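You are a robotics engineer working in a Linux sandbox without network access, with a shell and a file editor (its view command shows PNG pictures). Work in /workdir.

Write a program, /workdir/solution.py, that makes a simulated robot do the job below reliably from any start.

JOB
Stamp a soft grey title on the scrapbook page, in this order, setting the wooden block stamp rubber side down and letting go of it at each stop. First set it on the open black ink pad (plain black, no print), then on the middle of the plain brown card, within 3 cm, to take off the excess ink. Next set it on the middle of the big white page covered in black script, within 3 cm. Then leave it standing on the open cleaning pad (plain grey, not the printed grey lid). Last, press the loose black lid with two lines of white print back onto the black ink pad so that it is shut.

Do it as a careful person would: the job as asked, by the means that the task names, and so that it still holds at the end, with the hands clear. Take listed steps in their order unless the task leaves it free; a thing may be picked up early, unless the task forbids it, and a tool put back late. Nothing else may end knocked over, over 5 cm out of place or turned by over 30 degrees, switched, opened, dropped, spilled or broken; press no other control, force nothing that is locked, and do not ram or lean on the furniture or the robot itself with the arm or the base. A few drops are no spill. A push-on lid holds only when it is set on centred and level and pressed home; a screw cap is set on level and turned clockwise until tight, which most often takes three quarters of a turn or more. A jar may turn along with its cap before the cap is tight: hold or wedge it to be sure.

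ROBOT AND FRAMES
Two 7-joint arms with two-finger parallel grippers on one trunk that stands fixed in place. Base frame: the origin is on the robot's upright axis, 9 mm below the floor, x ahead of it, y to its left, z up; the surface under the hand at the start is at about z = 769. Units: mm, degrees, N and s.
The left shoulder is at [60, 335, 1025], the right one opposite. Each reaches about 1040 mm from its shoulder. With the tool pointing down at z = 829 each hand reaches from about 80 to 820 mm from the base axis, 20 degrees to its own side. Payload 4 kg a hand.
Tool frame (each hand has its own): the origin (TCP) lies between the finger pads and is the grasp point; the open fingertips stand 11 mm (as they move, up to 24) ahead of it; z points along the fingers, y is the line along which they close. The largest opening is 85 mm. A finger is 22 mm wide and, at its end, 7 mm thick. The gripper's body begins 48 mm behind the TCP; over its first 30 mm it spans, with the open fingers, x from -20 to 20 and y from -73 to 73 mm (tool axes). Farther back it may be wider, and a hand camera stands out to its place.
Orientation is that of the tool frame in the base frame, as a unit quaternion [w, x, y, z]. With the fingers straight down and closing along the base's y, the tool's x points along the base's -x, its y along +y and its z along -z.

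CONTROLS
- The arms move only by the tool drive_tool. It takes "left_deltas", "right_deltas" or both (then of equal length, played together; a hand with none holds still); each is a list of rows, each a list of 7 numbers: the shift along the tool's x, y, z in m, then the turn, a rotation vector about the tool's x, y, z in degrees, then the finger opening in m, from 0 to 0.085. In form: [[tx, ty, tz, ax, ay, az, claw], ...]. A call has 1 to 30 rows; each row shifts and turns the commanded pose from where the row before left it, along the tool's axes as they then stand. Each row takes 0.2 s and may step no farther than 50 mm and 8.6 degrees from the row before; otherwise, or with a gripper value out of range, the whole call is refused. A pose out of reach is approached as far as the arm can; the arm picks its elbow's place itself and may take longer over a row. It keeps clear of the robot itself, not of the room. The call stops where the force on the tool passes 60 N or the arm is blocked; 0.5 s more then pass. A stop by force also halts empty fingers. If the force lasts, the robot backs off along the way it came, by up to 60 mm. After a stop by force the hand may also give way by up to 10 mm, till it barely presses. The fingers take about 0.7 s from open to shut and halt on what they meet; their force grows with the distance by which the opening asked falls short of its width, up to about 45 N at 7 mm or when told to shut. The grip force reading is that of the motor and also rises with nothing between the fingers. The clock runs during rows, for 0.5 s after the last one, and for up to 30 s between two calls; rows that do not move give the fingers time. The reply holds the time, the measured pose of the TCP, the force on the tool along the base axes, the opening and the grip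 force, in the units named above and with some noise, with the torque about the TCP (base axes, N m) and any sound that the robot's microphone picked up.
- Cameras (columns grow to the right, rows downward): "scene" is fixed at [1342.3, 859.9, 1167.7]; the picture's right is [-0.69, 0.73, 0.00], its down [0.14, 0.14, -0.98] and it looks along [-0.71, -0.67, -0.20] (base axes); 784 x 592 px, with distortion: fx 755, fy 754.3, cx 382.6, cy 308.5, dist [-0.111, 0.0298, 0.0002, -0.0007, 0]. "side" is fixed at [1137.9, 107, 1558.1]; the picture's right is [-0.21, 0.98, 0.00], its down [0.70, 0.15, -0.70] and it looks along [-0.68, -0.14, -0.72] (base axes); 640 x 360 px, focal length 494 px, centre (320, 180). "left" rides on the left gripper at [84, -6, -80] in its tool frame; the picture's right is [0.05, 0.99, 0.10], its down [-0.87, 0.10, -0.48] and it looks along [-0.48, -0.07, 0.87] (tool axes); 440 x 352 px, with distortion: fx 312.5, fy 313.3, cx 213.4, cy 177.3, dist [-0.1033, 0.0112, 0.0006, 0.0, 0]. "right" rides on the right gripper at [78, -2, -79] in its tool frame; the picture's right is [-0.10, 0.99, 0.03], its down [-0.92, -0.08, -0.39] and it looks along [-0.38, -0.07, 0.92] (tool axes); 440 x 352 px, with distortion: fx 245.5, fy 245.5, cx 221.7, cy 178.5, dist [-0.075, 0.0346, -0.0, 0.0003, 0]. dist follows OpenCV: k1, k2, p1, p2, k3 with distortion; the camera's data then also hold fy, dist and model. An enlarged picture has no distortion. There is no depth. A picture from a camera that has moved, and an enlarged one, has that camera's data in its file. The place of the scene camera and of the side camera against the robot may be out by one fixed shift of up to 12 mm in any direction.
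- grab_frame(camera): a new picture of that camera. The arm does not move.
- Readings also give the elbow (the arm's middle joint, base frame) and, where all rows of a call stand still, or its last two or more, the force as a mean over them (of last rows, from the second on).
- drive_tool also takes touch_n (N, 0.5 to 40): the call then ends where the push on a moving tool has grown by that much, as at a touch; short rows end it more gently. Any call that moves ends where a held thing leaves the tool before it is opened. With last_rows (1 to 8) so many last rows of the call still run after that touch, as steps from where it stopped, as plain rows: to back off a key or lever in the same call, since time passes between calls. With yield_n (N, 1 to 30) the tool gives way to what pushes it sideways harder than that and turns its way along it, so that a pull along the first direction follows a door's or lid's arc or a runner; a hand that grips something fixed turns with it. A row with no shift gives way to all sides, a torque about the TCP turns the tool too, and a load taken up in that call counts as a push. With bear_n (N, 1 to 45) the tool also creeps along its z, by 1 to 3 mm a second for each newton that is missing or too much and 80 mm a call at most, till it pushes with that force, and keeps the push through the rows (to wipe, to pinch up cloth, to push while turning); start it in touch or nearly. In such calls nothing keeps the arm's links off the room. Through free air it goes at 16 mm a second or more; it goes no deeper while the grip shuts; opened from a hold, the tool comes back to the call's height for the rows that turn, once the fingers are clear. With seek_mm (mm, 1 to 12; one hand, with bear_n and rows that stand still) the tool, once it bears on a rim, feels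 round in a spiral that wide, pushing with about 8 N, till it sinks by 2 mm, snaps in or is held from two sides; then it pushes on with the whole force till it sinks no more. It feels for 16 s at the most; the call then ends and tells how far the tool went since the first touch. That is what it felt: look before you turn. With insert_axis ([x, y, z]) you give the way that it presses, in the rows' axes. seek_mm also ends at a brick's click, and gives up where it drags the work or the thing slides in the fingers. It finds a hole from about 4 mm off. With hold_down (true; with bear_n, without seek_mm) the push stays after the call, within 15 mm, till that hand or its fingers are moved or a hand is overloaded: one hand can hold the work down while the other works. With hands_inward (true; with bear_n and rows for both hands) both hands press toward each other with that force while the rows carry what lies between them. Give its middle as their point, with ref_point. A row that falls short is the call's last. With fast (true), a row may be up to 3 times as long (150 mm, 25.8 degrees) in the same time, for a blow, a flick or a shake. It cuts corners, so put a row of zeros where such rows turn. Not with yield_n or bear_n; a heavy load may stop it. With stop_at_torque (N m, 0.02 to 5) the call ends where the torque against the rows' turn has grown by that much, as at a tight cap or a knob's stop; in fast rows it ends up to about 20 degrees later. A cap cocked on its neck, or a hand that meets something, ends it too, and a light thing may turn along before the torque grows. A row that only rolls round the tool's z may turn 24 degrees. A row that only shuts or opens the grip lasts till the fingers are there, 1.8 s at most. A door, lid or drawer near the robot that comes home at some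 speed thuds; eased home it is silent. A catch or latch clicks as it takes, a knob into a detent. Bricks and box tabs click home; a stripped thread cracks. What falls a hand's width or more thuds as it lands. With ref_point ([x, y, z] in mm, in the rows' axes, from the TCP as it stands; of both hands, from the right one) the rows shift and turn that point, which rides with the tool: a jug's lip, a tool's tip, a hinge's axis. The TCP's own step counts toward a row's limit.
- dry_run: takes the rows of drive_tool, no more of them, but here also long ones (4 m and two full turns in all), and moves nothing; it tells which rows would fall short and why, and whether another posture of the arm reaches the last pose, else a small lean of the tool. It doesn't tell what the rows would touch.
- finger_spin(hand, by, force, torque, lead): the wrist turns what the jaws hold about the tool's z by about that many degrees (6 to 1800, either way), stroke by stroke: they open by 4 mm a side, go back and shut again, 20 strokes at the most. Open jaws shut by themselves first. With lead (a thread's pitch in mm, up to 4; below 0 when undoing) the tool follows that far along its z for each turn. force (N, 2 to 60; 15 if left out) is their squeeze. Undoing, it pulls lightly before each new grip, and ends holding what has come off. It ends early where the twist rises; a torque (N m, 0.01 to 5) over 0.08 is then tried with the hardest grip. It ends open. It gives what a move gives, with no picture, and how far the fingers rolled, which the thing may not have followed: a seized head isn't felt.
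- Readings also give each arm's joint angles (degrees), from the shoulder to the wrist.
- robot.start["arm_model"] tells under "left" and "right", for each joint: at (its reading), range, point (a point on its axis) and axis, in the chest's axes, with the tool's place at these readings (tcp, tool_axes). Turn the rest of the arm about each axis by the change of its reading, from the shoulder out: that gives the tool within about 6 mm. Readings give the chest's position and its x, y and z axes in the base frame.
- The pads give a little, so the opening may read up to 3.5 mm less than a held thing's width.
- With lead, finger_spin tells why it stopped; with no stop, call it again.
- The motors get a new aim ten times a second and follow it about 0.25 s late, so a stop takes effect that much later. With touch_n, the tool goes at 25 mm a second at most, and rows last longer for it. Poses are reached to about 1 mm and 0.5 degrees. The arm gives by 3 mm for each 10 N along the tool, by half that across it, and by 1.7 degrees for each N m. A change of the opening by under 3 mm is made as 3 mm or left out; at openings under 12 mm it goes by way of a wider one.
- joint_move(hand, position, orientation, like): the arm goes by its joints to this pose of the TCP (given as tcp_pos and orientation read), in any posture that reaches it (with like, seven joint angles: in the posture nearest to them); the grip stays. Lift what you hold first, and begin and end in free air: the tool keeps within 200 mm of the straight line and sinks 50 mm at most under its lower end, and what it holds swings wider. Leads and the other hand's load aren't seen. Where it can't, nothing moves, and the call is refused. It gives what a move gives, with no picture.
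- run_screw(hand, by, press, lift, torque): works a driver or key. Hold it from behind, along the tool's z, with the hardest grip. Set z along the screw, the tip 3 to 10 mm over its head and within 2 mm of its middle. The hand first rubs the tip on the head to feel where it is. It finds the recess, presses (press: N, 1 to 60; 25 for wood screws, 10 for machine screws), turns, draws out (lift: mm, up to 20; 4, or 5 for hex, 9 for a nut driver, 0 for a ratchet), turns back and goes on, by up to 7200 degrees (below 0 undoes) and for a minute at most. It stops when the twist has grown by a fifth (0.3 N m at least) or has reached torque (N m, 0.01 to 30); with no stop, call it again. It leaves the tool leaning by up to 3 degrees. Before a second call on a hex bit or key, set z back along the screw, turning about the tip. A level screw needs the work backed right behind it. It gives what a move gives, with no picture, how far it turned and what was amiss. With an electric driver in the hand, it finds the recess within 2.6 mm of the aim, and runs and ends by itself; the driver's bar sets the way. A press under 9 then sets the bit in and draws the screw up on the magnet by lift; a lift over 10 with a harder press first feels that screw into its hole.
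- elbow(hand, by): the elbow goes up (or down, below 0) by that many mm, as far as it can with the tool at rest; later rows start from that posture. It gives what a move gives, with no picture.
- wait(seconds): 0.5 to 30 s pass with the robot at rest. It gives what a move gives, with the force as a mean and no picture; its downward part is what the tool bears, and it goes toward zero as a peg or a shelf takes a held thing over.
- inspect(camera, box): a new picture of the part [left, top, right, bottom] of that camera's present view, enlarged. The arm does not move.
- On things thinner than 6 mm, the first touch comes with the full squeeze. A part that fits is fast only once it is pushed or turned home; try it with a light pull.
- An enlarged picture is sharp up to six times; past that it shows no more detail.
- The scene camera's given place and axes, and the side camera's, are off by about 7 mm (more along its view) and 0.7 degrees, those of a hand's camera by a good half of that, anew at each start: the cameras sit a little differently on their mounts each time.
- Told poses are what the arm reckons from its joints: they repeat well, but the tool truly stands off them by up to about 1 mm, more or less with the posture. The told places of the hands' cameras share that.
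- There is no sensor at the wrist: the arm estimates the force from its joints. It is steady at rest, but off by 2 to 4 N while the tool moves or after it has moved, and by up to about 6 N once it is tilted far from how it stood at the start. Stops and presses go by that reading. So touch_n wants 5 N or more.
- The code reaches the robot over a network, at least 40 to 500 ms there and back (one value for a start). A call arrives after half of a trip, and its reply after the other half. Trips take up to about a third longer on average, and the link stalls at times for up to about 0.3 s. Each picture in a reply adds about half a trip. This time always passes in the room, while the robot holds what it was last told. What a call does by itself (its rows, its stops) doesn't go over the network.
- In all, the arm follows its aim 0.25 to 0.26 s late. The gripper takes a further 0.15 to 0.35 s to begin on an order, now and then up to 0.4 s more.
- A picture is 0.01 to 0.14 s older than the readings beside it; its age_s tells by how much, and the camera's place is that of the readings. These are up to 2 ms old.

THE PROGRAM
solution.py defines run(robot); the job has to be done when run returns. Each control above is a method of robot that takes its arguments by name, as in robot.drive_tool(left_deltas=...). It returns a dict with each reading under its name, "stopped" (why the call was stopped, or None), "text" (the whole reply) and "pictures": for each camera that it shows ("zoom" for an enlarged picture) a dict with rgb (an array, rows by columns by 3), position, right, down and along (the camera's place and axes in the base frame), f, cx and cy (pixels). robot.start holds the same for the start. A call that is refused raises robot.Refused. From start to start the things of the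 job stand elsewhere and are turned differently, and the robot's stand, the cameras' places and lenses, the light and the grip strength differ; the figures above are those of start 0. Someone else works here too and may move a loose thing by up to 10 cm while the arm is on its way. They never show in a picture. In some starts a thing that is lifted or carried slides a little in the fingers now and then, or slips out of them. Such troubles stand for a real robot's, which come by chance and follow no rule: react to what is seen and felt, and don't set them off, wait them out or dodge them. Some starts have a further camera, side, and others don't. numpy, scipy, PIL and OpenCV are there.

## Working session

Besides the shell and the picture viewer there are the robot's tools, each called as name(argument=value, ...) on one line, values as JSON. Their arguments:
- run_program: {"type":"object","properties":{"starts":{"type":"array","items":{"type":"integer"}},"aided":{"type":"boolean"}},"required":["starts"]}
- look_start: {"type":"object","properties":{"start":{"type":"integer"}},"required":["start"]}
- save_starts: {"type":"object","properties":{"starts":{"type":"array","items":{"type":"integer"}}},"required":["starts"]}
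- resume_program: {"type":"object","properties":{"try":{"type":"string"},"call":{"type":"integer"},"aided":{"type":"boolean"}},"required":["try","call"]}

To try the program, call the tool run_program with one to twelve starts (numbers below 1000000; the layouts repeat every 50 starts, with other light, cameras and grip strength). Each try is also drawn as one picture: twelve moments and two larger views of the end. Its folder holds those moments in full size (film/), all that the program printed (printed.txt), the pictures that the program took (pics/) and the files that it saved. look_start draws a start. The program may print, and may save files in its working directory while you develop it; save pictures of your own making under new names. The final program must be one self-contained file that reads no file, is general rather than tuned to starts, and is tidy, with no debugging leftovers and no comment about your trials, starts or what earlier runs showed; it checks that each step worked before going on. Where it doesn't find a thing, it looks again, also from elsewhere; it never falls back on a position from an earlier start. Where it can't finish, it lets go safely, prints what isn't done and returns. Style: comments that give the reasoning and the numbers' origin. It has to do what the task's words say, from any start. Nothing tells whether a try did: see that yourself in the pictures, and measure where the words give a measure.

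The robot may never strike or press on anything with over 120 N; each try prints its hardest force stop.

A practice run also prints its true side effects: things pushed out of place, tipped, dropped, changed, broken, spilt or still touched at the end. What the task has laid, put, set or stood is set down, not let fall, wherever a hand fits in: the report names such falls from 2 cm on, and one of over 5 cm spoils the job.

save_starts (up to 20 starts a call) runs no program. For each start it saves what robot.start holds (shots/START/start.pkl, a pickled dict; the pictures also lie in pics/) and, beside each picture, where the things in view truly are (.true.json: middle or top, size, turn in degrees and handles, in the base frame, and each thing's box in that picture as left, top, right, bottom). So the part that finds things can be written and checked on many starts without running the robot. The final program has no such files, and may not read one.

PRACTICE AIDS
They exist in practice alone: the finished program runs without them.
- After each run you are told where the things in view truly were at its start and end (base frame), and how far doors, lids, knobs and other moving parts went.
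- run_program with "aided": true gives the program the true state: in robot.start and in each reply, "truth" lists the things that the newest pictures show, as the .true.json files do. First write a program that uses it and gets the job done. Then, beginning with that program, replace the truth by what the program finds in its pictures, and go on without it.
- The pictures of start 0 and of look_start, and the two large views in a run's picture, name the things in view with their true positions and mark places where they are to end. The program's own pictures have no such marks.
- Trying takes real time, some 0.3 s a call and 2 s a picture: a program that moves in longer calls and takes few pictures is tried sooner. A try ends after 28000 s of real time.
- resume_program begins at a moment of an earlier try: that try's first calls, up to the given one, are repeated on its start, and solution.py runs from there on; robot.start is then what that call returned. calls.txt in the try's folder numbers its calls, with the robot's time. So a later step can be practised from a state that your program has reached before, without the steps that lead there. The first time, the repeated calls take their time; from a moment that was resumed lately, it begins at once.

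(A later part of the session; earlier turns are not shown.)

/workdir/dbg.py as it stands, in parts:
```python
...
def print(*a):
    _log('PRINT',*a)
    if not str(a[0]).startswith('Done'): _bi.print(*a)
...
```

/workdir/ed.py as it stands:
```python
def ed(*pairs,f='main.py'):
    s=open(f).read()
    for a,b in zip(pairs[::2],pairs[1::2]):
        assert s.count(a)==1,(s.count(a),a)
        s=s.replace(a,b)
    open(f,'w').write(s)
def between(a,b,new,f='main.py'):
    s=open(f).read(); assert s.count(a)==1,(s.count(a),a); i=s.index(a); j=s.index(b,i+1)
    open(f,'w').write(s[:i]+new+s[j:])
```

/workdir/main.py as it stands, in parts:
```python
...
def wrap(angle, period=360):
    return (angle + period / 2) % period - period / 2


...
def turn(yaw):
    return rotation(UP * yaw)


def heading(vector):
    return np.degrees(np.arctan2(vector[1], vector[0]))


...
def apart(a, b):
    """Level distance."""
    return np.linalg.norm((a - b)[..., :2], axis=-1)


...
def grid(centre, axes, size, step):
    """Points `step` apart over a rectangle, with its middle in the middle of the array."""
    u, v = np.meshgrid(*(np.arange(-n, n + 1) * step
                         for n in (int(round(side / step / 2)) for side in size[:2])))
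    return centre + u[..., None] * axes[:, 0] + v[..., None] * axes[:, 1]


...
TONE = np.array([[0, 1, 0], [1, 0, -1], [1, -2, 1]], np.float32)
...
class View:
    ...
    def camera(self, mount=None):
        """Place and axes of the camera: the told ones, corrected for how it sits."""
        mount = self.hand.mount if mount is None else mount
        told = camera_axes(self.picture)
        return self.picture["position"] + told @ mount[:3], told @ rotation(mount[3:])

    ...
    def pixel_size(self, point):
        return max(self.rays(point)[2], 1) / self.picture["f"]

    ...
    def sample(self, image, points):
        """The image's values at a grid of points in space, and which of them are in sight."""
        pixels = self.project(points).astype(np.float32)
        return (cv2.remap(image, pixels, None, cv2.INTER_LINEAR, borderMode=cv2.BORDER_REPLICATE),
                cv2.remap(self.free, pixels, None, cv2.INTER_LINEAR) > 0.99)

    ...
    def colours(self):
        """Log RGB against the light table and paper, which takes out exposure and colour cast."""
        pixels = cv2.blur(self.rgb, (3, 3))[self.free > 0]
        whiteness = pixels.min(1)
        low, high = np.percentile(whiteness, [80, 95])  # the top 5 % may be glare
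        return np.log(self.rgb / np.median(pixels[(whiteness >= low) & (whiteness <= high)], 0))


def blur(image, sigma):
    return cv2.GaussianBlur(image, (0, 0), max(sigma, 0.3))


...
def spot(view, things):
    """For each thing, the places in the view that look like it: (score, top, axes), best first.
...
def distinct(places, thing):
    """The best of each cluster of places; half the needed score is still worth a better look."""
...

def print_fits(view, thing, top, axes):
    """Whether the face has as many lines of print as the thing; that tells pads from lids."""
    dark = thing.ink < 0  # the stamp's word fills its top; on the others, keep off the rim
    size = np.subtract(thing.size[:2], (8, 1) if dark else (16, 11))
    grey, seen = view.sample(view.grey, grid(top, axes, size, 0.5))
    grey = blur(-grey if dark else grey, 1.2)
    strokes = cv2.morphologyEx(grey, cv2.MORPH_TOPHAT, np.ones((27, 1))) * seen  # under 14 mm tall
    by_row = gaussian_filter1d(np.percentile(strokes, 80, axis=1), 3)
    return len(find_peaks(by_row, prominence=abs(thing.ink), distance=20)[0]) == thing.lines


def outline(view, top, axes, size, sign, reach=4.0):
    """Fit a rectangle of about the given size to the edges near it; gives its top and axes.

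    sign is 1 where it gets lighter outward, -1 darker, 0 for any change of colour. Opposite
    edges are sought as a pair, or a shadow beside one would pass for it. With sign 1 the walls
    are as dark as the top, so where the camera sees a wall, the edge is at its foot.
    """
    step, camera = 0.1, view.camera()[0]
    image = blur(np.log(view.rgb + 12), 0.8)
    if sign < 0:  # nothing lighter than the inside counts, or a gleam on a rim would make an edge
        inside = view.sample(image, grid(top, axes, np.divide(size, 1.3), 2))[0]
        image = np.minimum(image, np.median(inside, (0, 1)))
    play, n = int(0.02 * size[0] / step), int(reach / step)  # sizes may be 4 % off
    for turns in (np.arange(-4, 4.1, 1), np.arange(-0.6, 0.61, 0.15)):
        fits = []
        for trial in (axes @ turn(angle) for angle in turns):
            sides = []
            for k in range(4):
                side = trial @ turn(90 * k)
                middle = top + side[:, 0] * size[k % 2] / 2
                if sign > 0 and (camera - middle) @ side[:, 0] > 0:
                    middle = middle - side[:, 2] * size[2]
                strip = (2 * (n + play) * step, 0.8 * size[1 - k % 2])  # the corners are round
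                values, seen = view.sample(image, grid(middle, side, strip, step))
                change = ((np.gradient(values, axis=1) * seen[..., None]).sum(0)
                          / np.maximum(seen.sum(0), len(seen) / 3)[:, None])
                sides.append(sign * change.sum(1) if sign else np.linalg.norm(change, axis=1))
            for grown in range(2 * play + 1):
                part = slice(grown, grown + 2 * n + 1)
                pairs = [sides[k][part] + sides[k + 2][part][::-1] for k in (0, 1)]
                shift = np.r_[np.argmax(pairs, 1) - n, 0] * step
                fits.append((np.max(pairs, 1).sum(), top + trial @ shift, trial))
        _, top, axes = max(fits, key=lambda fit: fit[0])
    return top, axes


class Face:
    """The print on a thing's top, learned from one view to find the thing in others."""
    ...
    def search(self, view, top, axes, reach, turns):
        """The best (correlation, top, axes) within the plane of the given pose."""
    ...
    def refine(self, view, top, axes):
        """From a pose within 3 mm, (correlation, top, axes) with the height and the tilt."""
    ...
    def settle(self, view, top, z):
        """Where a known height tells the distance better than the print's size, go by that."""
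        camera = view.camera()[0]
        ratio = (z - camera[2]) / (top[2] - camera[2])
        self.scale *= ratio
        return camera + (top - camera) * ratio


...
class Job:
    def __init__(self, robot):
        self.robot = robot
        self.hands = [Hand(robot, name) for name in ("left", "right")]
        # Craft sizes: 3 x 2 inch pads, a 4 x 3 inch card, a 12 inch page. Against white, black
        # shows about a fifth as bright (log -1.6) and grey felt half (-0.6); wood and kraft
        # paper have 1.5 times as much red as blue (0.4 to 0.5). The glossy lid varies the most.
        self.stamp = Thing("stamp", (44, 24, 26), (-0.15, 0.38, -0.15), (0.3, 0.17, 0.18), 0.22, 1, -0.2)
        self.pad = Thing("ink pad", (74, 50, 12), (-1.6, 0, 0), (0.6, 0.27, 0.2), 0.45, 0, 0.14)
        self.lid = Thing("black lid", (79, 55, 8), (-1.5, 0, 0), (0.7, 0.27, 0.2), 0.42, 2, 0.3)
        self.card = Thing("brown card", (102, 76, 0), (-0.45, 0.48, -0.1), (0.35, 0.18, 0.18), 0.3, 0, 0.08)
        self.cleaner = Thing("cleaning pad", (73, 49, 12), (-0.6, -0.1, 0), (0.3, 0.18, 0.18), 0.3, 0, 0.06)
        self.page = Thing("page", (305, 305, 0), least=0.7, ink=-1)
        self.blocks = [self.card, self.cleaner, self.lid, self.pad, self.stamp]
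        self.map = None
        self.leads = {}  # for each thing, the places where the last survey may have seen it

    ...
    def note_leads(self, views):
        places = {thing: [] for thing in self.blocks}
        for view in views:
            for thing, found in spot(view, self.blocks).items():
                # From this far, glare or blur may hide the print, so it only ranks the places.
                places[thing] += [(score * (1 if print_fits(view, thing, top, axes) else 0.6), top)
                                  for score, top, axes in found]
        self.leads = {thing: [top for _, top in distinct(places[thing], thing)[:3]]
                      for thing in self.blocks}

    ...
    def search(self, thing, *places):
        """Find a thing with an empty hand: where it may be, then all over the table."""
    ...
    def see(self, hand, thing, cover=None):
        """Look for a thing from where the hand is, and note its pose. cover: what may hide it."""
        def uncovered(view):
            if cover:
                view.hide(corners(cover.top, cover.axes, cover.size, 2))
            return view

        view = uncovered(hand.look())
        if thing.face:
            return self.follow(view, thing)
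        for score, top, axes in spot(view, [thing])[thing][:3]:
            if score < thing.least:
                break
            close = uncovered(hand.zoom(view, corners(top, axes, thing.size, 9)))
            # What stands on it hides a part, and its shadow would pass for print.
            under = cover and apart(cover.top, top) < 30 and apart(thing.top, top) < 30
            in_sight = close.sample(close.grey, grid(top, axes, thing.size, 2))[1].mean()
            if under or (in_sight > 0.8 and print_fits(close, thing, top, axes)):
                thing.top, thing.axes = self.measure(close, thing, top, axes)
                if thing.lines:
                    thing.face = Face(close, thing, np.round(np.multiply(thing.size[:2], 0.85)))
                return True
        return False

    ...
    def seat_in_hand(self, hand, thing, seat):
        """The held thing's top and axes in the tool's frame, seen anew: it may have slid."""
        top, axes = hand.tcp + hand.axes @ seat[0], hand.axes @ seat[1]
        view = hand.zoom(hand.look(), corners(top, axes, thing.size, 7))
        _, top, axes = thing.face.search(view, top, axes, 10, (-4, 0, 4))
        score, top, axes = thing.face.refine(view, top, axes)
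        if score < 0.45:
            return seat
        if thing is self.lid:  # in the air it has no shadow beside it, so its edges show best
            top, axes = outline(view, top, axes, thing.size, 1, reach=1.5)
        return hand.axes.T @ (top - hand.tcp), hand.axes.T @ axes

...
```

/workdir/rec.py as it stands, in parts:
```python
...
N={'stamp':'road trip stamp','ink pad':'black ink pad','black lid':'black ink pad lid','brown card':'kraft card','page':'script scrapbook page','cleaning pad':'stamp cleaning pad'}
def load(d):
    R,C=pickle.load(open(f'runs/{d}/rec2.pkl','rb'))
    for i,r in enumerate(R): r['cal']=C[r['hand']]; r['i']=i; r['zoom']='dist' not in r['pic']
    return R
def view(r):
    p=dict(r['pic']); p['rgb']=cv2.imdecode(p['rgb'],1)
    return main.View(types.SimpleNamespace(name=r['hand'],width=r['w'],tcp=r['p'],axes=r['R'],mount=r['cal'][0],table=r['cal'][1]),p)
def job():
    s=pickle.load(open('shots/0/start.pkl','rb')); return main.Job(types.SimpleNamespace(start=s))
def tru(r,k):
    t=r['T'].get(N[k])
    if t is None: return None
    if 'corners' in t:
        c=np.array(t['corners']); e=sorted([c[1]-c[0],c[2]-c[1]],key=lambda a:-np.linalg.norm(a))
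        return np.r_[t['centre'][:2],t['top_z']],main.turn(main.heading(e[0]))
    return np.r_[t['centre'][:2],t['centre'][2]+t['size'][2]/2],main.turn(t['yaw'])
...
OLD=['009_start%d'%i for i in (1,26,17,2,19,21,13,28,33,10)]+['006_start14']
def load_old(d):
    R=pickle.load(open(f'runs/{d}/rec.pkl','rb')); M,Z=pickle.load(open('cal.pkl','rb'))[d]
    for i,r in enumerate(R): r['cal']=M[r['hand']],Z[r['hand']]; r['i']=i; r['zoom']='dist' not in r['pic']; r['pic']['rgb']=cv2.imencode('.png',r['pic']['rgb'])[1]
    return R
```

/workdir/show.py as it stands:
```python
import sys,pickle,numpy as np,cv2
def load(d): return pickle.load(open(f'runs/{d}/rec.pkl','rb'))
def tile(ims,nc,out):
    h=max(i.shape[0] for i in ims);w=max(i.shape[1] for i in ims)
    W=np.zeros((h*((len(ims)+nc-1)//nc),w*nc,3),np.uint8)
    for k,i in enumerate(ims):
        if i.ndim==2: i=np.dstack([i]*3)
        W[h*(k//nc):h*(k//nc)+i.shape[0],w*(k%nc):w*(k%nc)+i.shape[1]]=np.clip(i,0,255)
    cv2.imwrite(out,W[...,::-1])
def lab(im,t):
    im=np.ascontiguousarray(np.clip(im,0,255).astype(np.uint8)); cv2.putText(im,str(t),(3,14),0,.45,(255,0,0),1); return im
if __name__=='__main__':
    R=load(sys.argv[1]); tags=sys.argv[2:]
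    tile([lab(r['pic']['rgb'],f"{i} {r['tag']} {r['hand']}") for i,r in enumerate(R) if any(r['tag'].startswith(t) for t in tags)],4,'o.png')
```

View /workdir/o.png

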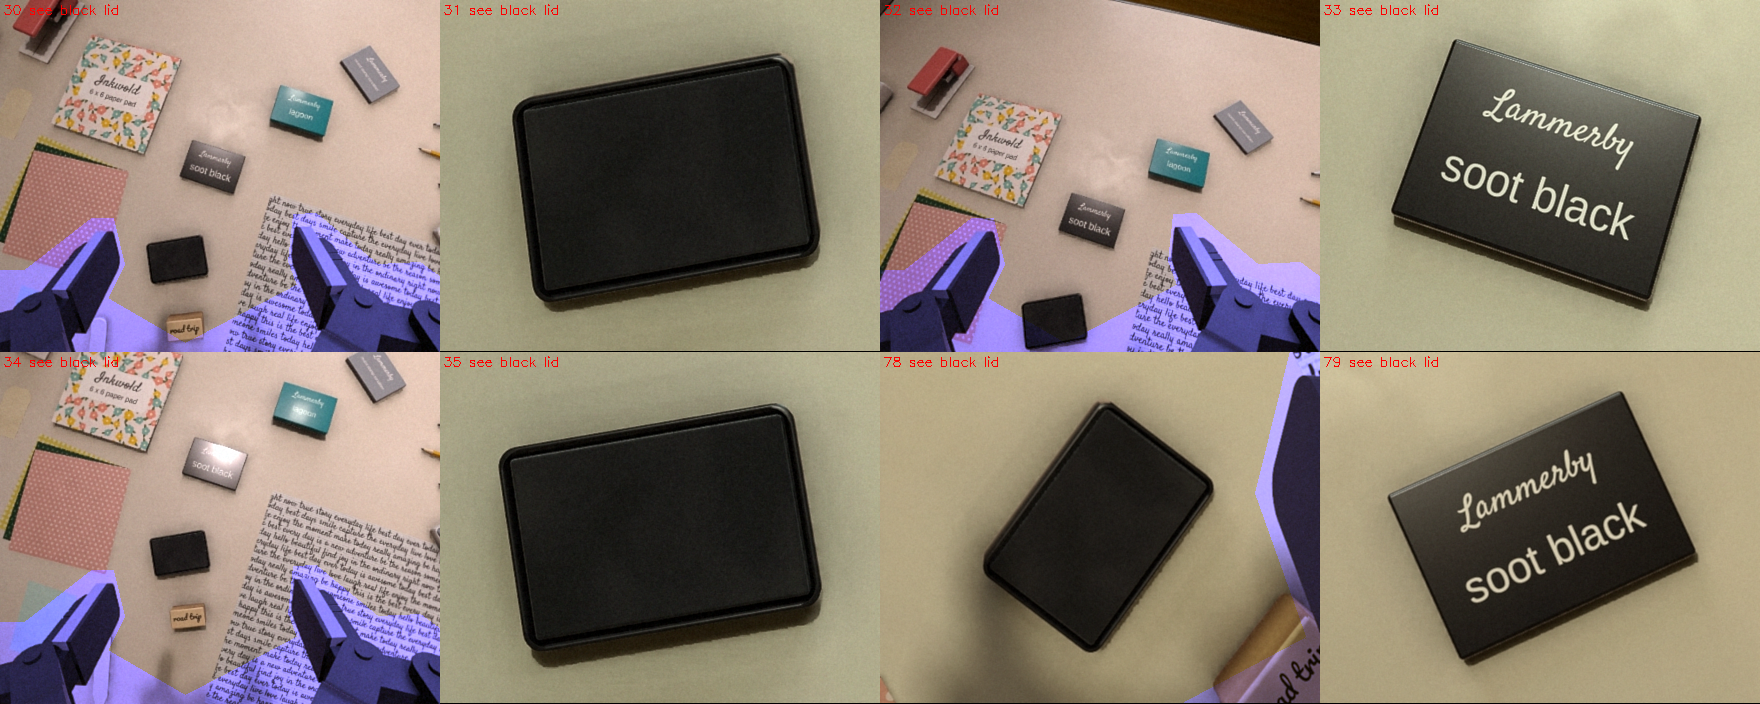

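```bash
cd /workdir && grep -o "^ *[0-9]* .*heard.*" runs/016_start*/log.txt | sed -E 's/ q .*\{/ {/' | cut -c1-170; cat > t1.py <<'E'
from rec import *
from main import *
R=load('016_start33'); J=job()
for i in range(30,79):
    if R[i]['tag']!='see black lid' or R[i]['zoom']: continue
    v=view(R[i]); t,a=tru(R[-1],'black lid'); 
    s=[(round(s,2),(p-t)[:2].round(1),round(wrap(heading(x[:,0])-heading(a[:,0]),180))) for s,p,x in spot(v,[J.lid])[J.lid] if apart(p,t)<30]
    c,seen=v.sample(v.colours(),grid(t,a,(70,46),2))
    print(i,s,seen.mean().round(2),np.percentile((c@TONE.T).reshape(-1,3),[10,50,80],axis=0).T.round(2).tolist() if seen.mean()>.5 else '')
E
python3 t1.py | sed 's/array//g'
```

```text
runs/016_start13/log.txt:    229 331.4 d right 5 [728.9, -96.5, 800.4] 20 5 F [-4.9, -0.3, 26.9] w 0.0 {'heard': 'snap'}
runs/016_start14/log.txt:    222 363.6 d left 8 [782.9, 40.0, 795.3] -59 25 F [0.3, 0.0, 3.1] w 79.2 {'heard': 'snap'}
runs/016_start33/log.txt:    341 590.6 d left 5 [711.0, 31.4, 797.8] -25 6 F [-3.0, 1.0, 16.3] w 0.0 {'heard': 'snap'}
30 [(0.77, ([-4.4,  2.5]), 0)] 1.0 [[-1.95, -1.82, -1.72], [-0.12, -0.07, -0.02], [-0.05, 0.04, 0.1]]
32 [(0.28, ([-3.3,  0.5]), 0)] 0.78 [[-2.0, -1.84, -1.75], [-0.13, -0.08, -0.03], [-0.05, 0.04, 0.1]]
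34 [(0.78, ([-4.1,  1.5]), 0)] 1.0 [[-1.92, -1.78, -1.67], [-0.12, -0.07, -0.02], [-0.04, 0.03, 0.09]]
36 [(0.78, ([-6.3,  1.2]), 0)] 1.0 [[-1.88, -1.74, -1.64], [-0.12, -0.06, -0.02], [-0.03, 0.03, 0.09]]
38 [(0.78, ([-4.4,  0.7]), 0)] 1.0 [[-1.94, -1.78, -1.68], [-0.12, -0.07, -0.02], [-0.04, 0.03, 0.09]]
40 [(0.77, ([-7.1,  0.7]), 0)] 1.0 [[-1.82, -1.69, -1.57], [-0.11, -0.06, -0.02], [-0.03, 0.02, 0.08]]
42 [] 0.0 
43 [] 0.26 
44 [] 0.0 
53 [(0.78, ([-5.8,  1.8]), 0)] 1.0 [[-1.96, -1.8, -1.71], [-0.12, -0.07, -0.03], [-0.03, 0.04, 0.09]]
55 [(0.28, ([-3.6,  2.6]), -5)] 0.76 [[-2.0, -1.84, -1.74], [-0.12, -0.07, -0.03], [-0.05, 0.04, 0.09]]
57 [(0.78, ([-6. ,  1.1]), 0)] 1.0 [[-1.93, -1.78, -1.68], [-0.12, -0.07, -0.02], [-0.04, 0.03, 0.09]]
59 [(0.77, ([-5.8,  0. ]), 0)] 1.0 [[-1.86, -1.75, -1.62], [-0.12, -0.06, -0.02], [-0.03, 0.04, 0.09]]
61 [(0.78, ([-5.4,  1.2]), 0)] 1.0 [[-1.93, -1.79, -1.68], [-0.12, -0.07, -0.02], [-0.04, 0.04, 0.09]]
63 [(0.78, ([-5.7,  0.7]), 0)] 1.0 [[-1.81, -1.68, -1.54], [-0.11, -0.06, -0.03], [-0.04, 0.02, 0.07]]
65 [] 0.0 
66 [(0.46, ([-4.5,  1.6]), -10)] 0.82 [[-1.21, -1.12, -1.07], [-0.05, -0.02, -0.0], [-0.03, 0.02, 0.05]]
68 [] 0.0 
77 [(0.77, ([-4.5,  1.5]), 0)] 1.0 [[-1.86, -1.75, -1.67], [-0.11, -0.07, -0.02], [0.0, 0.08, 0.12]]
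```

```bash
cd /workdir && sed -i "s/tru(R\[-1\]/tru(R[40]/" t1.py; cat >> t1.py <<'E'
v=view(R[32]); s,p,x=spot(v,[J.lid])[J.lid][0]; c=view(R[33]); print(s,p-t,c.sample(c.grey,grid(p,x,J.lid.size,2))[1].mean())
grey, seen = c.sample(c.grey, grid(p,x,(63,44), 0.5)); grey=blur(grey,1.2); st=cv2.morphologyEx(grey, cv2.MORPH_TOPHAT, np.ones((27, 1)))*seen
b=gaussian_filter1d(np.percentile(st, 80, axis=1), 3); print(b[::3],find_peaks(b,prominence=.1,distance=20))
E
python3 t1.py | sed 's/array//g'; grep -n "#3[23]" runs/016_start33/log.txt
```

```text
30 [(0.34, ([-2.2,  0.4]), -1)] 1.0 [[-1.29, -0.75, -0.41], [-0.1, -0.06, -0.04], [-0.0, 0.03, 0.05]]
32 [(0.5, ([-1.3,  0.4]), -1)] 1.0 [[-1.47, -0.96, -0.59], [-0.09, -0.05, -0.03], [-0.01, 0.03, 0.06]]
34 [] 1.0 [[-0.51, -0.09, 0.17], [-0.2, -0.1, -0.09], [-0.05, 0.03, 0.05]]
36 [] 1.0 [[-0.39, 0.03, 0.29], [-0.2, -0.11, -0.09], [-0.05, 0.03, 0.05]]
38 [] 1.0 [[-1.02, -0.44, -0.13], [-0.11, -0.08, -0.05], [0.0, 0.04, 0.05]]
40 [(0.24, ([-3.9, -0.7]), -1)] 1.0 [[-0.89, -0.63, -0.36], [-0.08, -0.06, -0.05], [0.01, 0.03, 0.05]]
42 [] 0.0 
43 [] 0.0 
44 [] 0.0 
53 [(0.33, ([-1.3,  1.1]), -1)] 1.0 [[-1.26, -0.74, -0.41], [-0.1, -0.07, -0.04], [0.0, 0.03, 0.05]]
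55 [(0.52, ([-2.4,  0.3]), -1)] 1.0 [[-1.48, -0.99, -0.62], [-0.09, -0.06, -0.03], [-0.01, 0.03, 0.06]]
57 [] 1.0 [[-0.48, -0.07, 0.19], [-0.2, -0.1, -0.09], [-0.05, 0.03, 0.04]]
59 [] 1.0 [[-0.37, 0.04, 0.3], [-0.2, -0.11, -0.09], [-0.05, 0.03, 0.05]]
61 [] 1.0 [[-1.03, -0.45, -0.13], [-0.11, -0.08, -0.05], [0.0, 0.04, 0.05]]
63 [(0.23, ([-4. , -0.7]), -1)] 1.0 [[-0.88, -0.62, -0.36], [-0.08, -0.06, -0.05], [0.0, 0.03, 0.05]]
65 [] 0.0 
66 [] 0.0 
68 [] 0.0 
77 [(0.65, ([-0.5,  1.1]), -1)] 1.0 [[-1.67, -1.27, -0.81], [-0.09, -0.03, 0.01], [0.0, 0.04, 0.07]]
0.5049244165420532 [-1.34  0.43 -0.79] 1.0
[0.11 0.09 0.08 0.08 0.17 0.29 0.34 0.27 0.13 0.03 0.   0.   0.   0.   0.   0.01 0.05 0.2  0.45 0.64 0.7  0.68 0.58 0.33 0.1  0.01 0.   0.   0.   0.  ] (([18, 61]), {'prominences': ([0.27, 0.7 ]), 'left_bases': ([ 7, 37]), 'right_bases': ([37, 81])})
51:SPOT   #32 [(0.5, [834.0, 46.0, 765.0]), (0.28, [704.0, 35.0, 765.0]), (0.23, [925.0, 374.0, 765.0])]
52:SEE black lid False #33 None  
```

```bash
cd /workdir
python3 rec.py 016_start28 37-44; grep -n "SEARCH  \|REFINE" runs/016_start28/log.txt | sed -n 4,30p | awk '{printf "%s%s %s; ",substr($1,index($1,":")+1,1),$2,$3}'; python3 - <<'E'
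from rec import *
R=load('016_start28'); print(R[41]['T']['road trip stamp'])
E
```

```text
S#39 0.68; S#39 0.68; R#40 0.00; S#41 0.70; S#41 0.69; R#42 0.00; S#43 0.68; S#43 0.68; R#44 0.00; S#45 0.68; S#45 0.69; R#46 0.31; S#47 0.67; S#47 0.69; R#48 0.00; S#49 0.67; S#49 0.67; R#50 0.00; S#59 0.71; S#59 0.72; R#60 0.31; S#61 0.71; S#61 0.69; R#62 0.00; S#63 0.72; S#63 0.72; R#64 0.00; {'name': 'road trip stamp', 'centre': [545.0, -45.0, 766.0], 'size': [44.0, 24.0, 26.0], 'yaw': -45.0, 'tilt': 90, 'foot_top_z': [754.0, 778.0]}
```

View /workdir/o.png

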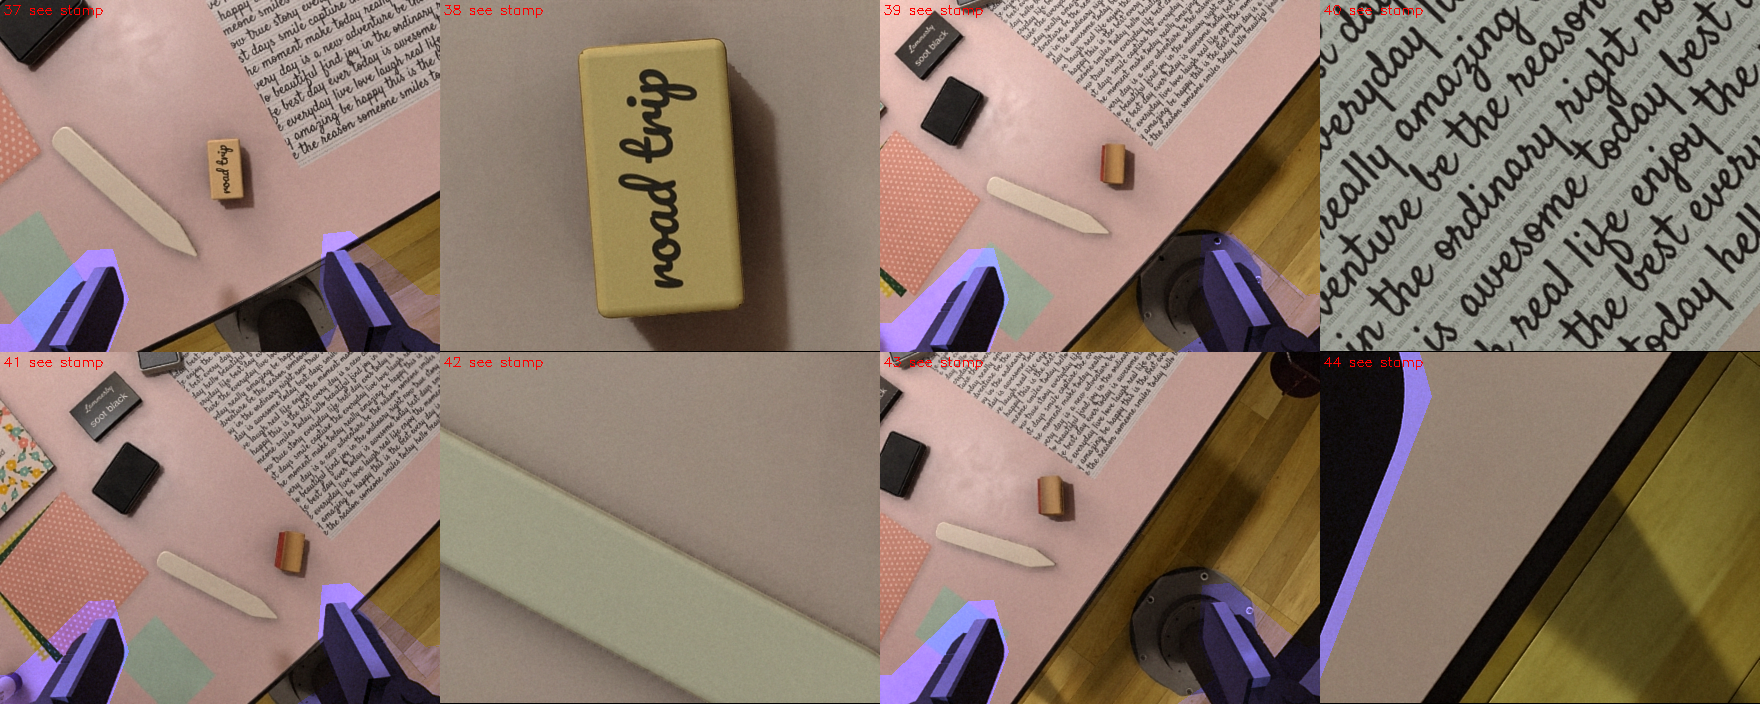

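```bash
cd /workdir && cat > t3.py <<'E'
from rec import *
from main import *
import glob,os
J=job(); rng=np.random.default_rng(0)
S=[]
for d in OLD: S+=[(d,r) for r in load_old(d) if r['tag'] in('prez lid','heldz lid')]
for f in sorted(glob.glob('runs/*/rec2.pkl')):
    d=f.split('/')[1]; S+=[(d,r) for r in load(d) if r['zoom'] and r['tag'] in('see black lid','held black lid') and r['T']]
E={True:[],False:[]}
for d,r in S:
    v=view(r); top,axes=tru(r,'black lid'); held='held' in r['tag']
    if r['T'][N['black lid']]['tilt']>1 or v.sample(v.grey,grid(top,axes,(79,55),2))[1].mean()<.8: continue
    if not held and top[2]-v.hand.table>11: continue
    t,a=outline(v,top+np.r_[rng.uniform(-2,2,2),0],axes@turn(rng.uniform(-3,3)),J.lid.size,1)
    e=np.r_[(t-top)[:2],heading((axes.T@a)[:,0])]; E[held].append(e)
    if abs(e).max()>1.5: print(d,r['i'],r['tag'],e)
for k in E: print(k,len(E[k]),np.mean(E[k],0),np.std(E[k],0))
E
python3 t3.py; cat > e.py <<'E'
from ed import *
ed('''    if sign < 0:  # nothing lighter than the inside counts, or a gleam on a rim would make an edge
        inside = view.sample(image, grid(top, axes, np.divide(size, 1.3), 2))[0]
        image = np.minimum(image, np.median(inside, (0, 1)))
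''','''    # A gleam along a rim would make a false edge. Take out what is lighter than the inside,
    # or else what is light and under 1.5 mm wide.
    if sign < 0:
        inside = view.sample(image, grid(top, axes, np.divide(size, 1.3), 2))[0]
        image = np.minimum(image, np.median(inside, (0, 1)))
    elif sign > 0:
        pen = np.ones((int(1.5 / view.pixel_size(top)) | 1,) * 2)
        image = cv2.morphologyEx(image, cv2.MORPH_OPEN, pen)
''')
E
python3 e.py; echo; python3 t3.py
```

```text
009_start1 33 prez lid [-2.24  0.32 -0.45]
009_start26 37 heldz lid [-0.8  -3.39 -0.2 ]
009_start17 37 heldz lid [-2.24  1.07 -0.32]
009_start2 33 prez lid [-3.68  0.85 -0.1 ]
009_start19 33 prez lid [-3.22  0.17 -0.25]
009_start21 37 heldz lid [ 2.03 -0.31  0.2 ]
009_start13 38 prez lid [-2.33 -0.46 -0.45]
009_start28 38 prez lid [-2.75 -0.32  0.18]
009_start33 43 prez lid [-3.53  0.57  0.3 ]
016_start33 79 see black lid [-2.49  0.61  0.32]
016_start33 133 see black lid [-2.66  0.45  0.37]
True 32 [ 0.09 -0.27 -0.02] [0.79 0.81 0.27]
False 22 [-0.55  0.05 -0.15] [1.81 0.6  0.34]

009_start1 33 prez lid [-2.24  0.32 -0.45]
009_start26 37 heldz lid [-0.79 -3.39 -0.2 ]
009_start2 33 prez lid [-3.68  0.85 -0.1 ]
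009_start19 33 prez lid [-3.22  0.17 -0.25]
009_start21 33 prez lid [-2.22  1.03 -0.41]
009_start21 37 heldz lid [ 2.03 -0.31  0.2 ]
009_start13 38 prez lid [-2.33 -0.46 -0.45]
009_start28 38 prez lid [-2.75 -0.32  0.18]
009_start33 43 prez lid [-3.53  0.57  0.3 ]
006_start14 33 prez lid [ 1.6  -1.21 -0.14]
011_start1 32 see black lid [-1.71  0.53 -0.46]
012_start1 80 see black lid [-2.12  0.8  -0.51]
012_start1 98 held black lid [-1.57  1.34 -0.26]
012_start1 122 held black lid [ 0.67  1.56 -0.13]
016_start13 32 see black lid [-2.19 -0.52 -0.45]
016_start13 80 see black lid [-2.14 -1.15 -0.5 ]
016_start13 86 held black lid [-0.02 -3.19 -0.25]
016_start14 80 see black lid [ 1.5  -0.28  0.18]
016_start28 32 see black lid [-2.76 -0.34  0.17]
016_start33 33 see black lid [-3.08 -0.27  0.41]
016_start33 56 see black lid [-3.07  0.01  0.43]
016_start33 79 see black lid [-2.49  0.61  0.32]
016_start33 133 see black lid [-2.66  0.45  0.37]
True 32 [ 0.22 -0.3  -0.04] [0.74 1.01 0.26]
False 22 [-1.81  0.04 -0.13] [1.54 0.62 0.35]
```

```bash
cd /workdir && cat > t1.py <<'E'
from rec import *
from main import *
S=[load_old('009_start2')[33],load('016_start33')[133],load('016_start28')[32],load_old('009_start26')[37],load('016_start13')[86],load_old('009_start21')[37]]
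ims=[]
for r in S:
    v=view(r); top,axes=tru(r,'black lid')
    g,_=v.sample(v.grey,grid(top,axes,(99,75),0.17)); im=np.dstack([np.clip((g-2.2)/3.2,0,1)*255]*3).astype(np.uint8).copy()
    c=np.array(im.shape[1::-1])/2; cam=(v.camera()[0]-top)@axes
    for z,col in ((0,(255,0,0)),(8,(0,200,0))):
        for s in product((-1,1),repeat=2):
            p=cam[:2]+(np.array([39.5,27.5])*s-cam[:2])*cam[2]/(cam[2]+z); cv2.drawMarker(im,tuple((c+p/.17).astype(int).tolist()),col,cv2.MARKER_CROSS,24)
    ims.append(lab(im,str(cam.round())))
tile(ims,3,'o.png')
E
python3 t1.py
```

```text
(no output)
```

View /workdir/o.png

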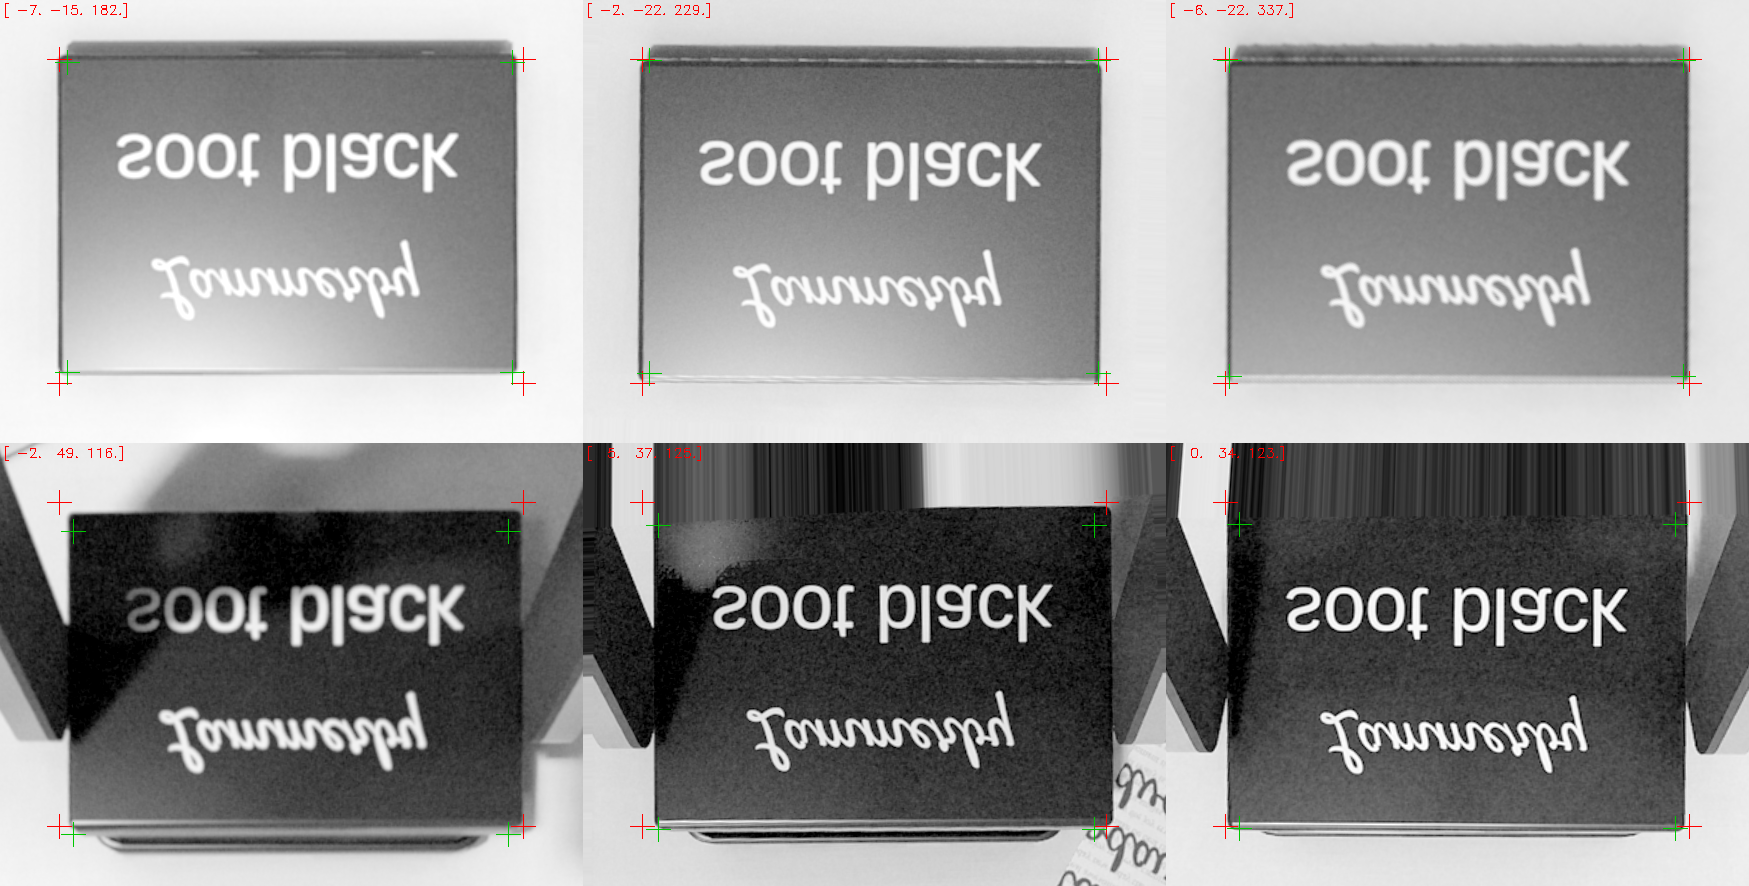

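```bash
cd /workdir && cat > e.py <<'E'
from ed import *
between('''    # A gleam along a rim would''','''    play, n =''','''    if sign < 0:  # nothing lighter than the inside counts, or a gleam on a rim would make an edge
        inside = view.sample(image, grid(top, axes, np.divide(size, 1.3), 2))[0]
        image = np.minimum(image, np.median(inside, (0, 1)))
''')
ed('''                sides.append(sign * change.sum(1) if sign else np.linalg.norm(change, axis=1))
''','''                sides.append(EDGE(change, sign))
''')
E
python3 e.py; cat > t3.py <<'E'
from rec import *
from main import *
import glob,os,main
J=job(); rng=np.random.default_rng(0)
S=[]
for d in OLD: S+=[(d,r) for r in load_old(d) if r['tag'] in('prez lid',)]
for f in sorted(glob.glob('runs/*/rec2.pkl')):
    d=f.split('/')[1]; S+=[(d,r) for r in load(d) if r['zoom'] and r['tag'] in('see black lid',) and r['T']]
r=load('012_start1')[80]; v=view(r); main.EDGE=lambda c,s:c.sum(1); t,a=tru(r,'black lid'); J.lid.top,J.lid.axes=outline(v,np.r_[t[:2],v.hand.table+8],a,J.lid.size,1); F=Face(v,J.lid,(67,47))
D=[]
for d,r in S:
    v=view(r); top,axes=tru(r,'black lid')
    if r['T'][N['black lid']]['tilt']>1 or v.sample(v.grey,grid(top,axes,(79,55),2))[1].mean()<.8 or top[2]-v.hand.table>11: continue
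    s,t,a=F.search(v,top,axes,8,(-2,0,2,178,180,182)); s,t,a=F.refine(v,t,a); t=F.settle(v,t,v.hand.table+8); F.scale=1
    if s>.5: D.append((d,r['i'],v,t,turn(heading(a[:,0]))))
print(len(D))
for name,f in dict(lin=lambda c,s:c.sum(1),sq=lambda c,s:np.sqrt(np.maximum(c.sum(1),0)),sqabs=lambda c,s:np.sqrt(abs(c.sum(1))),log=lambda c,s:np.log(.01+np.maximum(c.sum(1),0)),logabs=lambda c,s:np.log(.01+abs(c.sum(1))),log3=lambda c,s:np.log(.03+np.maximum(c.sum(1),0))).items():
  for size in ((79,55,8),(79,55,0)):
    main.EDGE=f; E=[]
    for d,i,v,top,axes in D:
        t,a=outline(v,top+np.r_[rng.uniform(-2,2,2),0],axes@turn(rng.uniform(-3,3)),size,1); E.append(np.r_[((t-top)@axes)[:2],heading((axes.T@a)[:,0])])
    print(name,size[2],np.median(E,0),np.std(E,0),np.min(E,0),np.max(E,0))
E
python3 t3.py
```

```text
22
lin 8 [-0.1  -1.15 -0.04] [0.07 1.37 0.06] [-0.22 -3.19 -0.14] [0.09 0.21 0.08]
lin 0 [-0.09 -1.16 -0.04] [0.07 1.43 0.07] [-0.18 -4.39 -0.16] [0.08 0.28 0.1 ]
sq 8 [-0.11  0.07 -0.03] [0.07 0.73 0.08] [-0.21 -2.81 -0.14] [0.02 0.29 0.19]
sq 0 [-0.09 -0.   -0.06] [0.06 0.86 0.08] [-0.19 -2.81 -0.24] [0.07 0.31 0.17]
sqabs 8 [-0.09  0.05 -0.04] [0.11 0.72 0.07] [-0.2  -2.83 -0.12] [0.35 0.37 0.2 ]
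sqabs 0 [-0.1   0.02 -0.01] [0.1  0.71 0.07] [-0.18 -2.82 -0.14] [0.27 0.39 0.13]
log 8 [-0.1   0.08 -0.03] [0.07 0.47 0.08] [-0.21 -1.35 -0.13] [0.05 0.3  0.22]
log 0 [-0.11 -0.01 -0.08] [0.07 0.46 0.09] [-0.21 -1.36 -0.2 ] [0.05 0.34 0.21]
logabs 8 [-0.1   0.08 -0.04] [0.1  0.44 0.08] [-0.21 -1.41 -0.15] [0.28 0.4  0.17]
logabs 0 [-0.11  0.03 -0.03] [0.12 0.44 0.07] [-0.19 -1.42 -0.11] [0.35 0.39 0.18]
log3 8 [-0.11  0.08 -0.04] [0.07 0.48 0.08] [-0.19 -1.38 -0.13] [0.08 0.31 0.2 ]
log3 0 [-0.09  0.02 -0.05] [0.06 0.47 0.08] [-0.2  -1.42 -0.12] [-0.    0.33  0.21]
```

```bash
cd /workdir && python3 - <<'E'
from ed import *
between("for name,f in dict","    print(name,","""import main
main.EDGE=lambda c,s:np.log(.02+np.maximum(c.sum(1),0))
for d,i,v,top,axes in D:
    t,a=outline(v,top+np.r_[rng.uniform(-2,2,2),0],axes@turn(rng.uniform(-3,3)),(79,55,8),1); e=(t-top)@axes
    if abs(e).max()>.5: print(d,i,e,((v.camera()[0]-top)@axes).round())
S=[]
for d in OLD: S+=[(d,r) for r in load_old(d) if r['tag'] in('heldz lid',)]
for f in sorted(glob.glob('runs/*/rec2.pkl')):
    d=f.split('/')[1]; S+=[(d,r) for r in load(d) if r['zoom'] and r['tag'] in('held black lid',) and r['T']]
for d,r in S:
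    v=view(r); top,axes=tru(r,'black lid'); s,t,a=F.search(v,top,axes,8,(-2,0,2,178,180,182)); s,top,axes=F.refine(v,t,a); o=[]
    for dy in (0,-1.3):
        t,a=outline(v,top+axes[:,1]*dy,axes,(79,55,8),1,reach=2); o.append(((t-top)@axes)[:2].round(1))
    print(d[4:],r['i'],r['hand'][0],round(s,2),*o,end=' | ')
if 0:
""",f='t3.py')
E
python3 t3.py
```

```text
22
006_start14 33 [-0.12 -1.26  0.  ] [  3.  10. 185.]
016_start14 31 [-0.08 -1.44  0.  ] [  8.  16. 331.]
016_start14 80 [-0.11 -1.24  0.  ] [  2.  11. 231.]
start1 35 r 0.8 [-0.   0.2] [0.  0.2] | start1 37 r 0.84 [0.  0.3] [0.  0.3] | start26 35 l 0.81 [-0.1  0.3] [-0.1  0.3] | start26 37 l 0.82 [-0.1 -0.3] [-0.1 -0.3] | start17 35 r 0.83 [-0.1  0.3] [-0.1  0.3] | start17 37 r 0.83 [-0.1  0.4] [-0.1  0.4] | start2 35 r 0.89 [0.  0.1] [0.  0.1] | start2 37 r 0.89 [0. 0.] [0. 0.] | start19 35 r 0.74 [-0.1 -0.4] [-0.1 -0.4] | start19 37 r 0.78 [-0.1 -0.4] [-0.1 -0.4] | start21 35 r 0.79 [-0.1  0.3] [-0.1  0.3] | start21 37 r 0.81 [-0.1  1.4] [-0.1 -1.2] | start13 40 r 0.77 [0.  0.1] [0.  0.1] | start13 42 r 0.8 [0. 0.] [0. 0.] | start28 40 r 0.88 [-0.1  0.3] [-0.1  0.3] | start28 42 r 0.89 [0.  0.3] [0.  0.3] | start33 45 r 0.84 [0. 0.] [0. 0.] | start33 47 r 0.84 [-0.   0.1] [-0.   0.1] | start14 35 l 0.91 [-0.2  0. ] [-0.2 -0. ] | start14 37 l 0.89 [-0.2  0. ] [-0.2  0. ] | start1 84 r 0.83 [-0.   0.2] [-0.   0.2] | start1 86 r 0.86 [0.  0.2] [0.  0.2] | start1 96 l 0.76 [-0.1  0.3] [-0.1  0.3] | start1 98 l 0.74 [-0.1 -0.1] [-0.1 -0.1] | start1 108 l 0.74 [-0.1  0.3] [-0.1  0.3] | start1 110 l 0.74 [-0.1 -0.1] [-0.1 -0.1] | start1 120 r 0.77 [-0.5  0. ] [-0.5 -0. ] | start1 122 r 0.76 [-0.2  0. ] [-0.2  0. ] | start13 84 r 0.81 [-0.1  0.2] [-0.1  0.2] | start13 86 r 0.8 [-0.1  0. ] [-0.1  0. ] | start14 84 l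 0.91 [-0.2  0. ] [-0.2  0. ] | start14 86 l 0.89 [-0.2  0. ] [-0.2  0. ] | start33 137 l 0.84 [-0.1 -0.5] [-0.1 -0.5] | start33 139 l 0.86 [-0.1  0.2] [-0.1  0.2] | 
```

```bash
cd /workdir && cat > e.py <<'E'
from ed import *
ed('''                sides.append(EDGE(change, sign))
''','''                edge = sign * change.sum(1) if sign else np.linalg.norm(change, axis=1)
                sides.append(np.log(np.maximum(edge, 0) + 0.02))  # four faint beat three strong
''','thing.size, 1, reach=1.5)','thing.size, 1, reach=2)',
'def print_fits(view, thing, top, axes):','def print_fits(view, thing, top, axes, contrast=1.0):',
'''    return len(find_peaks(by_row, prominence=abs(thing.ink), distance=20)[0]) == thing.lines
''','''    lines = find_peaks(by_row, prominence=0, distance=20)[1]["prominences"]
    if lines.max(initial=0) < abs(thing.ink) * (contrast if thing.lines else 1):
        return thing.lines == 0
    return thing.lines == (lines > lines.max() / 4).sum()  # glare may wash out one of them
''','''                places[thing] += [(score * (1 if print_fits(view, thing, top, axes) else 0.6), top)
                                  for score, top, axes in found]
        self.leads = {thing: [top for _, top in distinct(places[thing], thing)[:3]]''','''                for score, top, axes in found:
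                    fits = print_fits(view, thing, top, axes, contrast=0.4)
                    places[thing].append((score * (1 if fits else 0.6), top))
        self.leads = {thing: [top for _, top in distinct(places[thing], thing)[:4]]''',
'(-1.5, 0, 0), (0.7, 0.27, 0.2), 0.42, 2, 0.3)','(-1.3, 0, 0), (1.0, 0.27, 0.2), 0.35, 2, 0.5)',
'spot(view, [thing])[thing][:3]','spot(view, [thing])[thing][:4]')
E
python3 e.py; cat > t4.py <<'E'
from rec import *
from main import *
import glob,main
from multiprocessing import Pool
def f(d):
    R=load_old(d) if d in OLD else load(d); S=[r for r in R if r['tag']=='survey'][:8]; T={}
    for r in R[:40][::-1]: T.update(r['T'])
    J=job(); J.note_leads([view(r) for r in S]); o=[]
    for t in J.blocks:
        q=tru({'T':T},t.name); o.append(next((i for i,p in enumerate(J.leads[t]) if q and apart(p,q[0])<20),'X'))
    return d,o
if __name__=='__main__':
    print(*Pool(4).map(f,OLD+[x.split('/')[1] for x in sorted(glob.glob('runs/016*/rec2.pkl'))]),sep='\n')
    R=load('016_start28')
    for i in (39,41):
        v=view(R[i]); top=np.array([545,-45,778.]); c,_=v.sample(v.colours(),grid(top,turn(-45),(30,36),2)); print((c@TONE.T).mean(1).T.round(1))
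E
python3 t4.py
```

```text
('009_start1', [0, 0, 0, 0, 0])
('009_start26', [0, 0, 0, 0, 0])
('009_start17', [0, 0, 0, 0, 0])
('009_start2', [0, 0, 0, 0, 0])
('009_start19', [0, 0, 0, 0, 0])
('009_start21', [0, 0, 0, 0, 0])
('009_start13', [0, 0, 0, 0, 0])
('009_start28', [0, 0, 0, 0, 0])
('009_start33', [0, 0, 0, 0, 0])
('009_start10', [0, 0, 0, 0, 0])
('006_start14', [0, 0, 0, 0, 0])
('016_start13', [0, 0, 0, 0, 0])
('016_start14', [0, 0, 0, 0, 0])
('016_start28', [0, 0, 0, 0, 0])
('016_start33', [0, 0, 0, 0, 0])
[[-1.2 -1.3 -1.1 -0.5 -0.4 -0.3 -0.3 -0.3 -0.3 -0.4 -0.5 -0.6 -0.7 -0.6 -1.1 -0.7 -0.3 -0.3 -0.3]
 [ 0.3  0.4  0.7  0.6  0.6  0.6  0.6  0.6  0.6  0.6  0.6  0.6  0.6  0.6  0.9  0.4  0.1  0.1  0.1]
 [ 0.1  0.1 -0.2 -0.2 -0.3 -0.3 -0.3 -0.3 -0.3 -0.2 -0.2 -0.2 -0.1  0.   0.4  0.3  0.1  0.   0. ]]
[[-1.  -1.  -1.  -0.5 -0.4 -0.4 -0.3 -0.4 -0.4 -0.5 -0.6 -0.7 -0.8 -0.7 -1.2 -1.2 -1.1 -0.5 -0.4]
 [ 0.3  0.3  0.6  0.6  0.6  0.6  0.6  0.6  0.6  0.7  0.7  0.7  0.8  0.7  1.   1.   0.8  0.2  0.1]
 [ 0.1  0.1 -0.1 -0.2 -0.3 -0.3 -0.3 -0.3 -0.3 -0.3 -0.3 -0.2 -0.2 -0.   0.4  0.6  0.5  0.2  0. ]]
```

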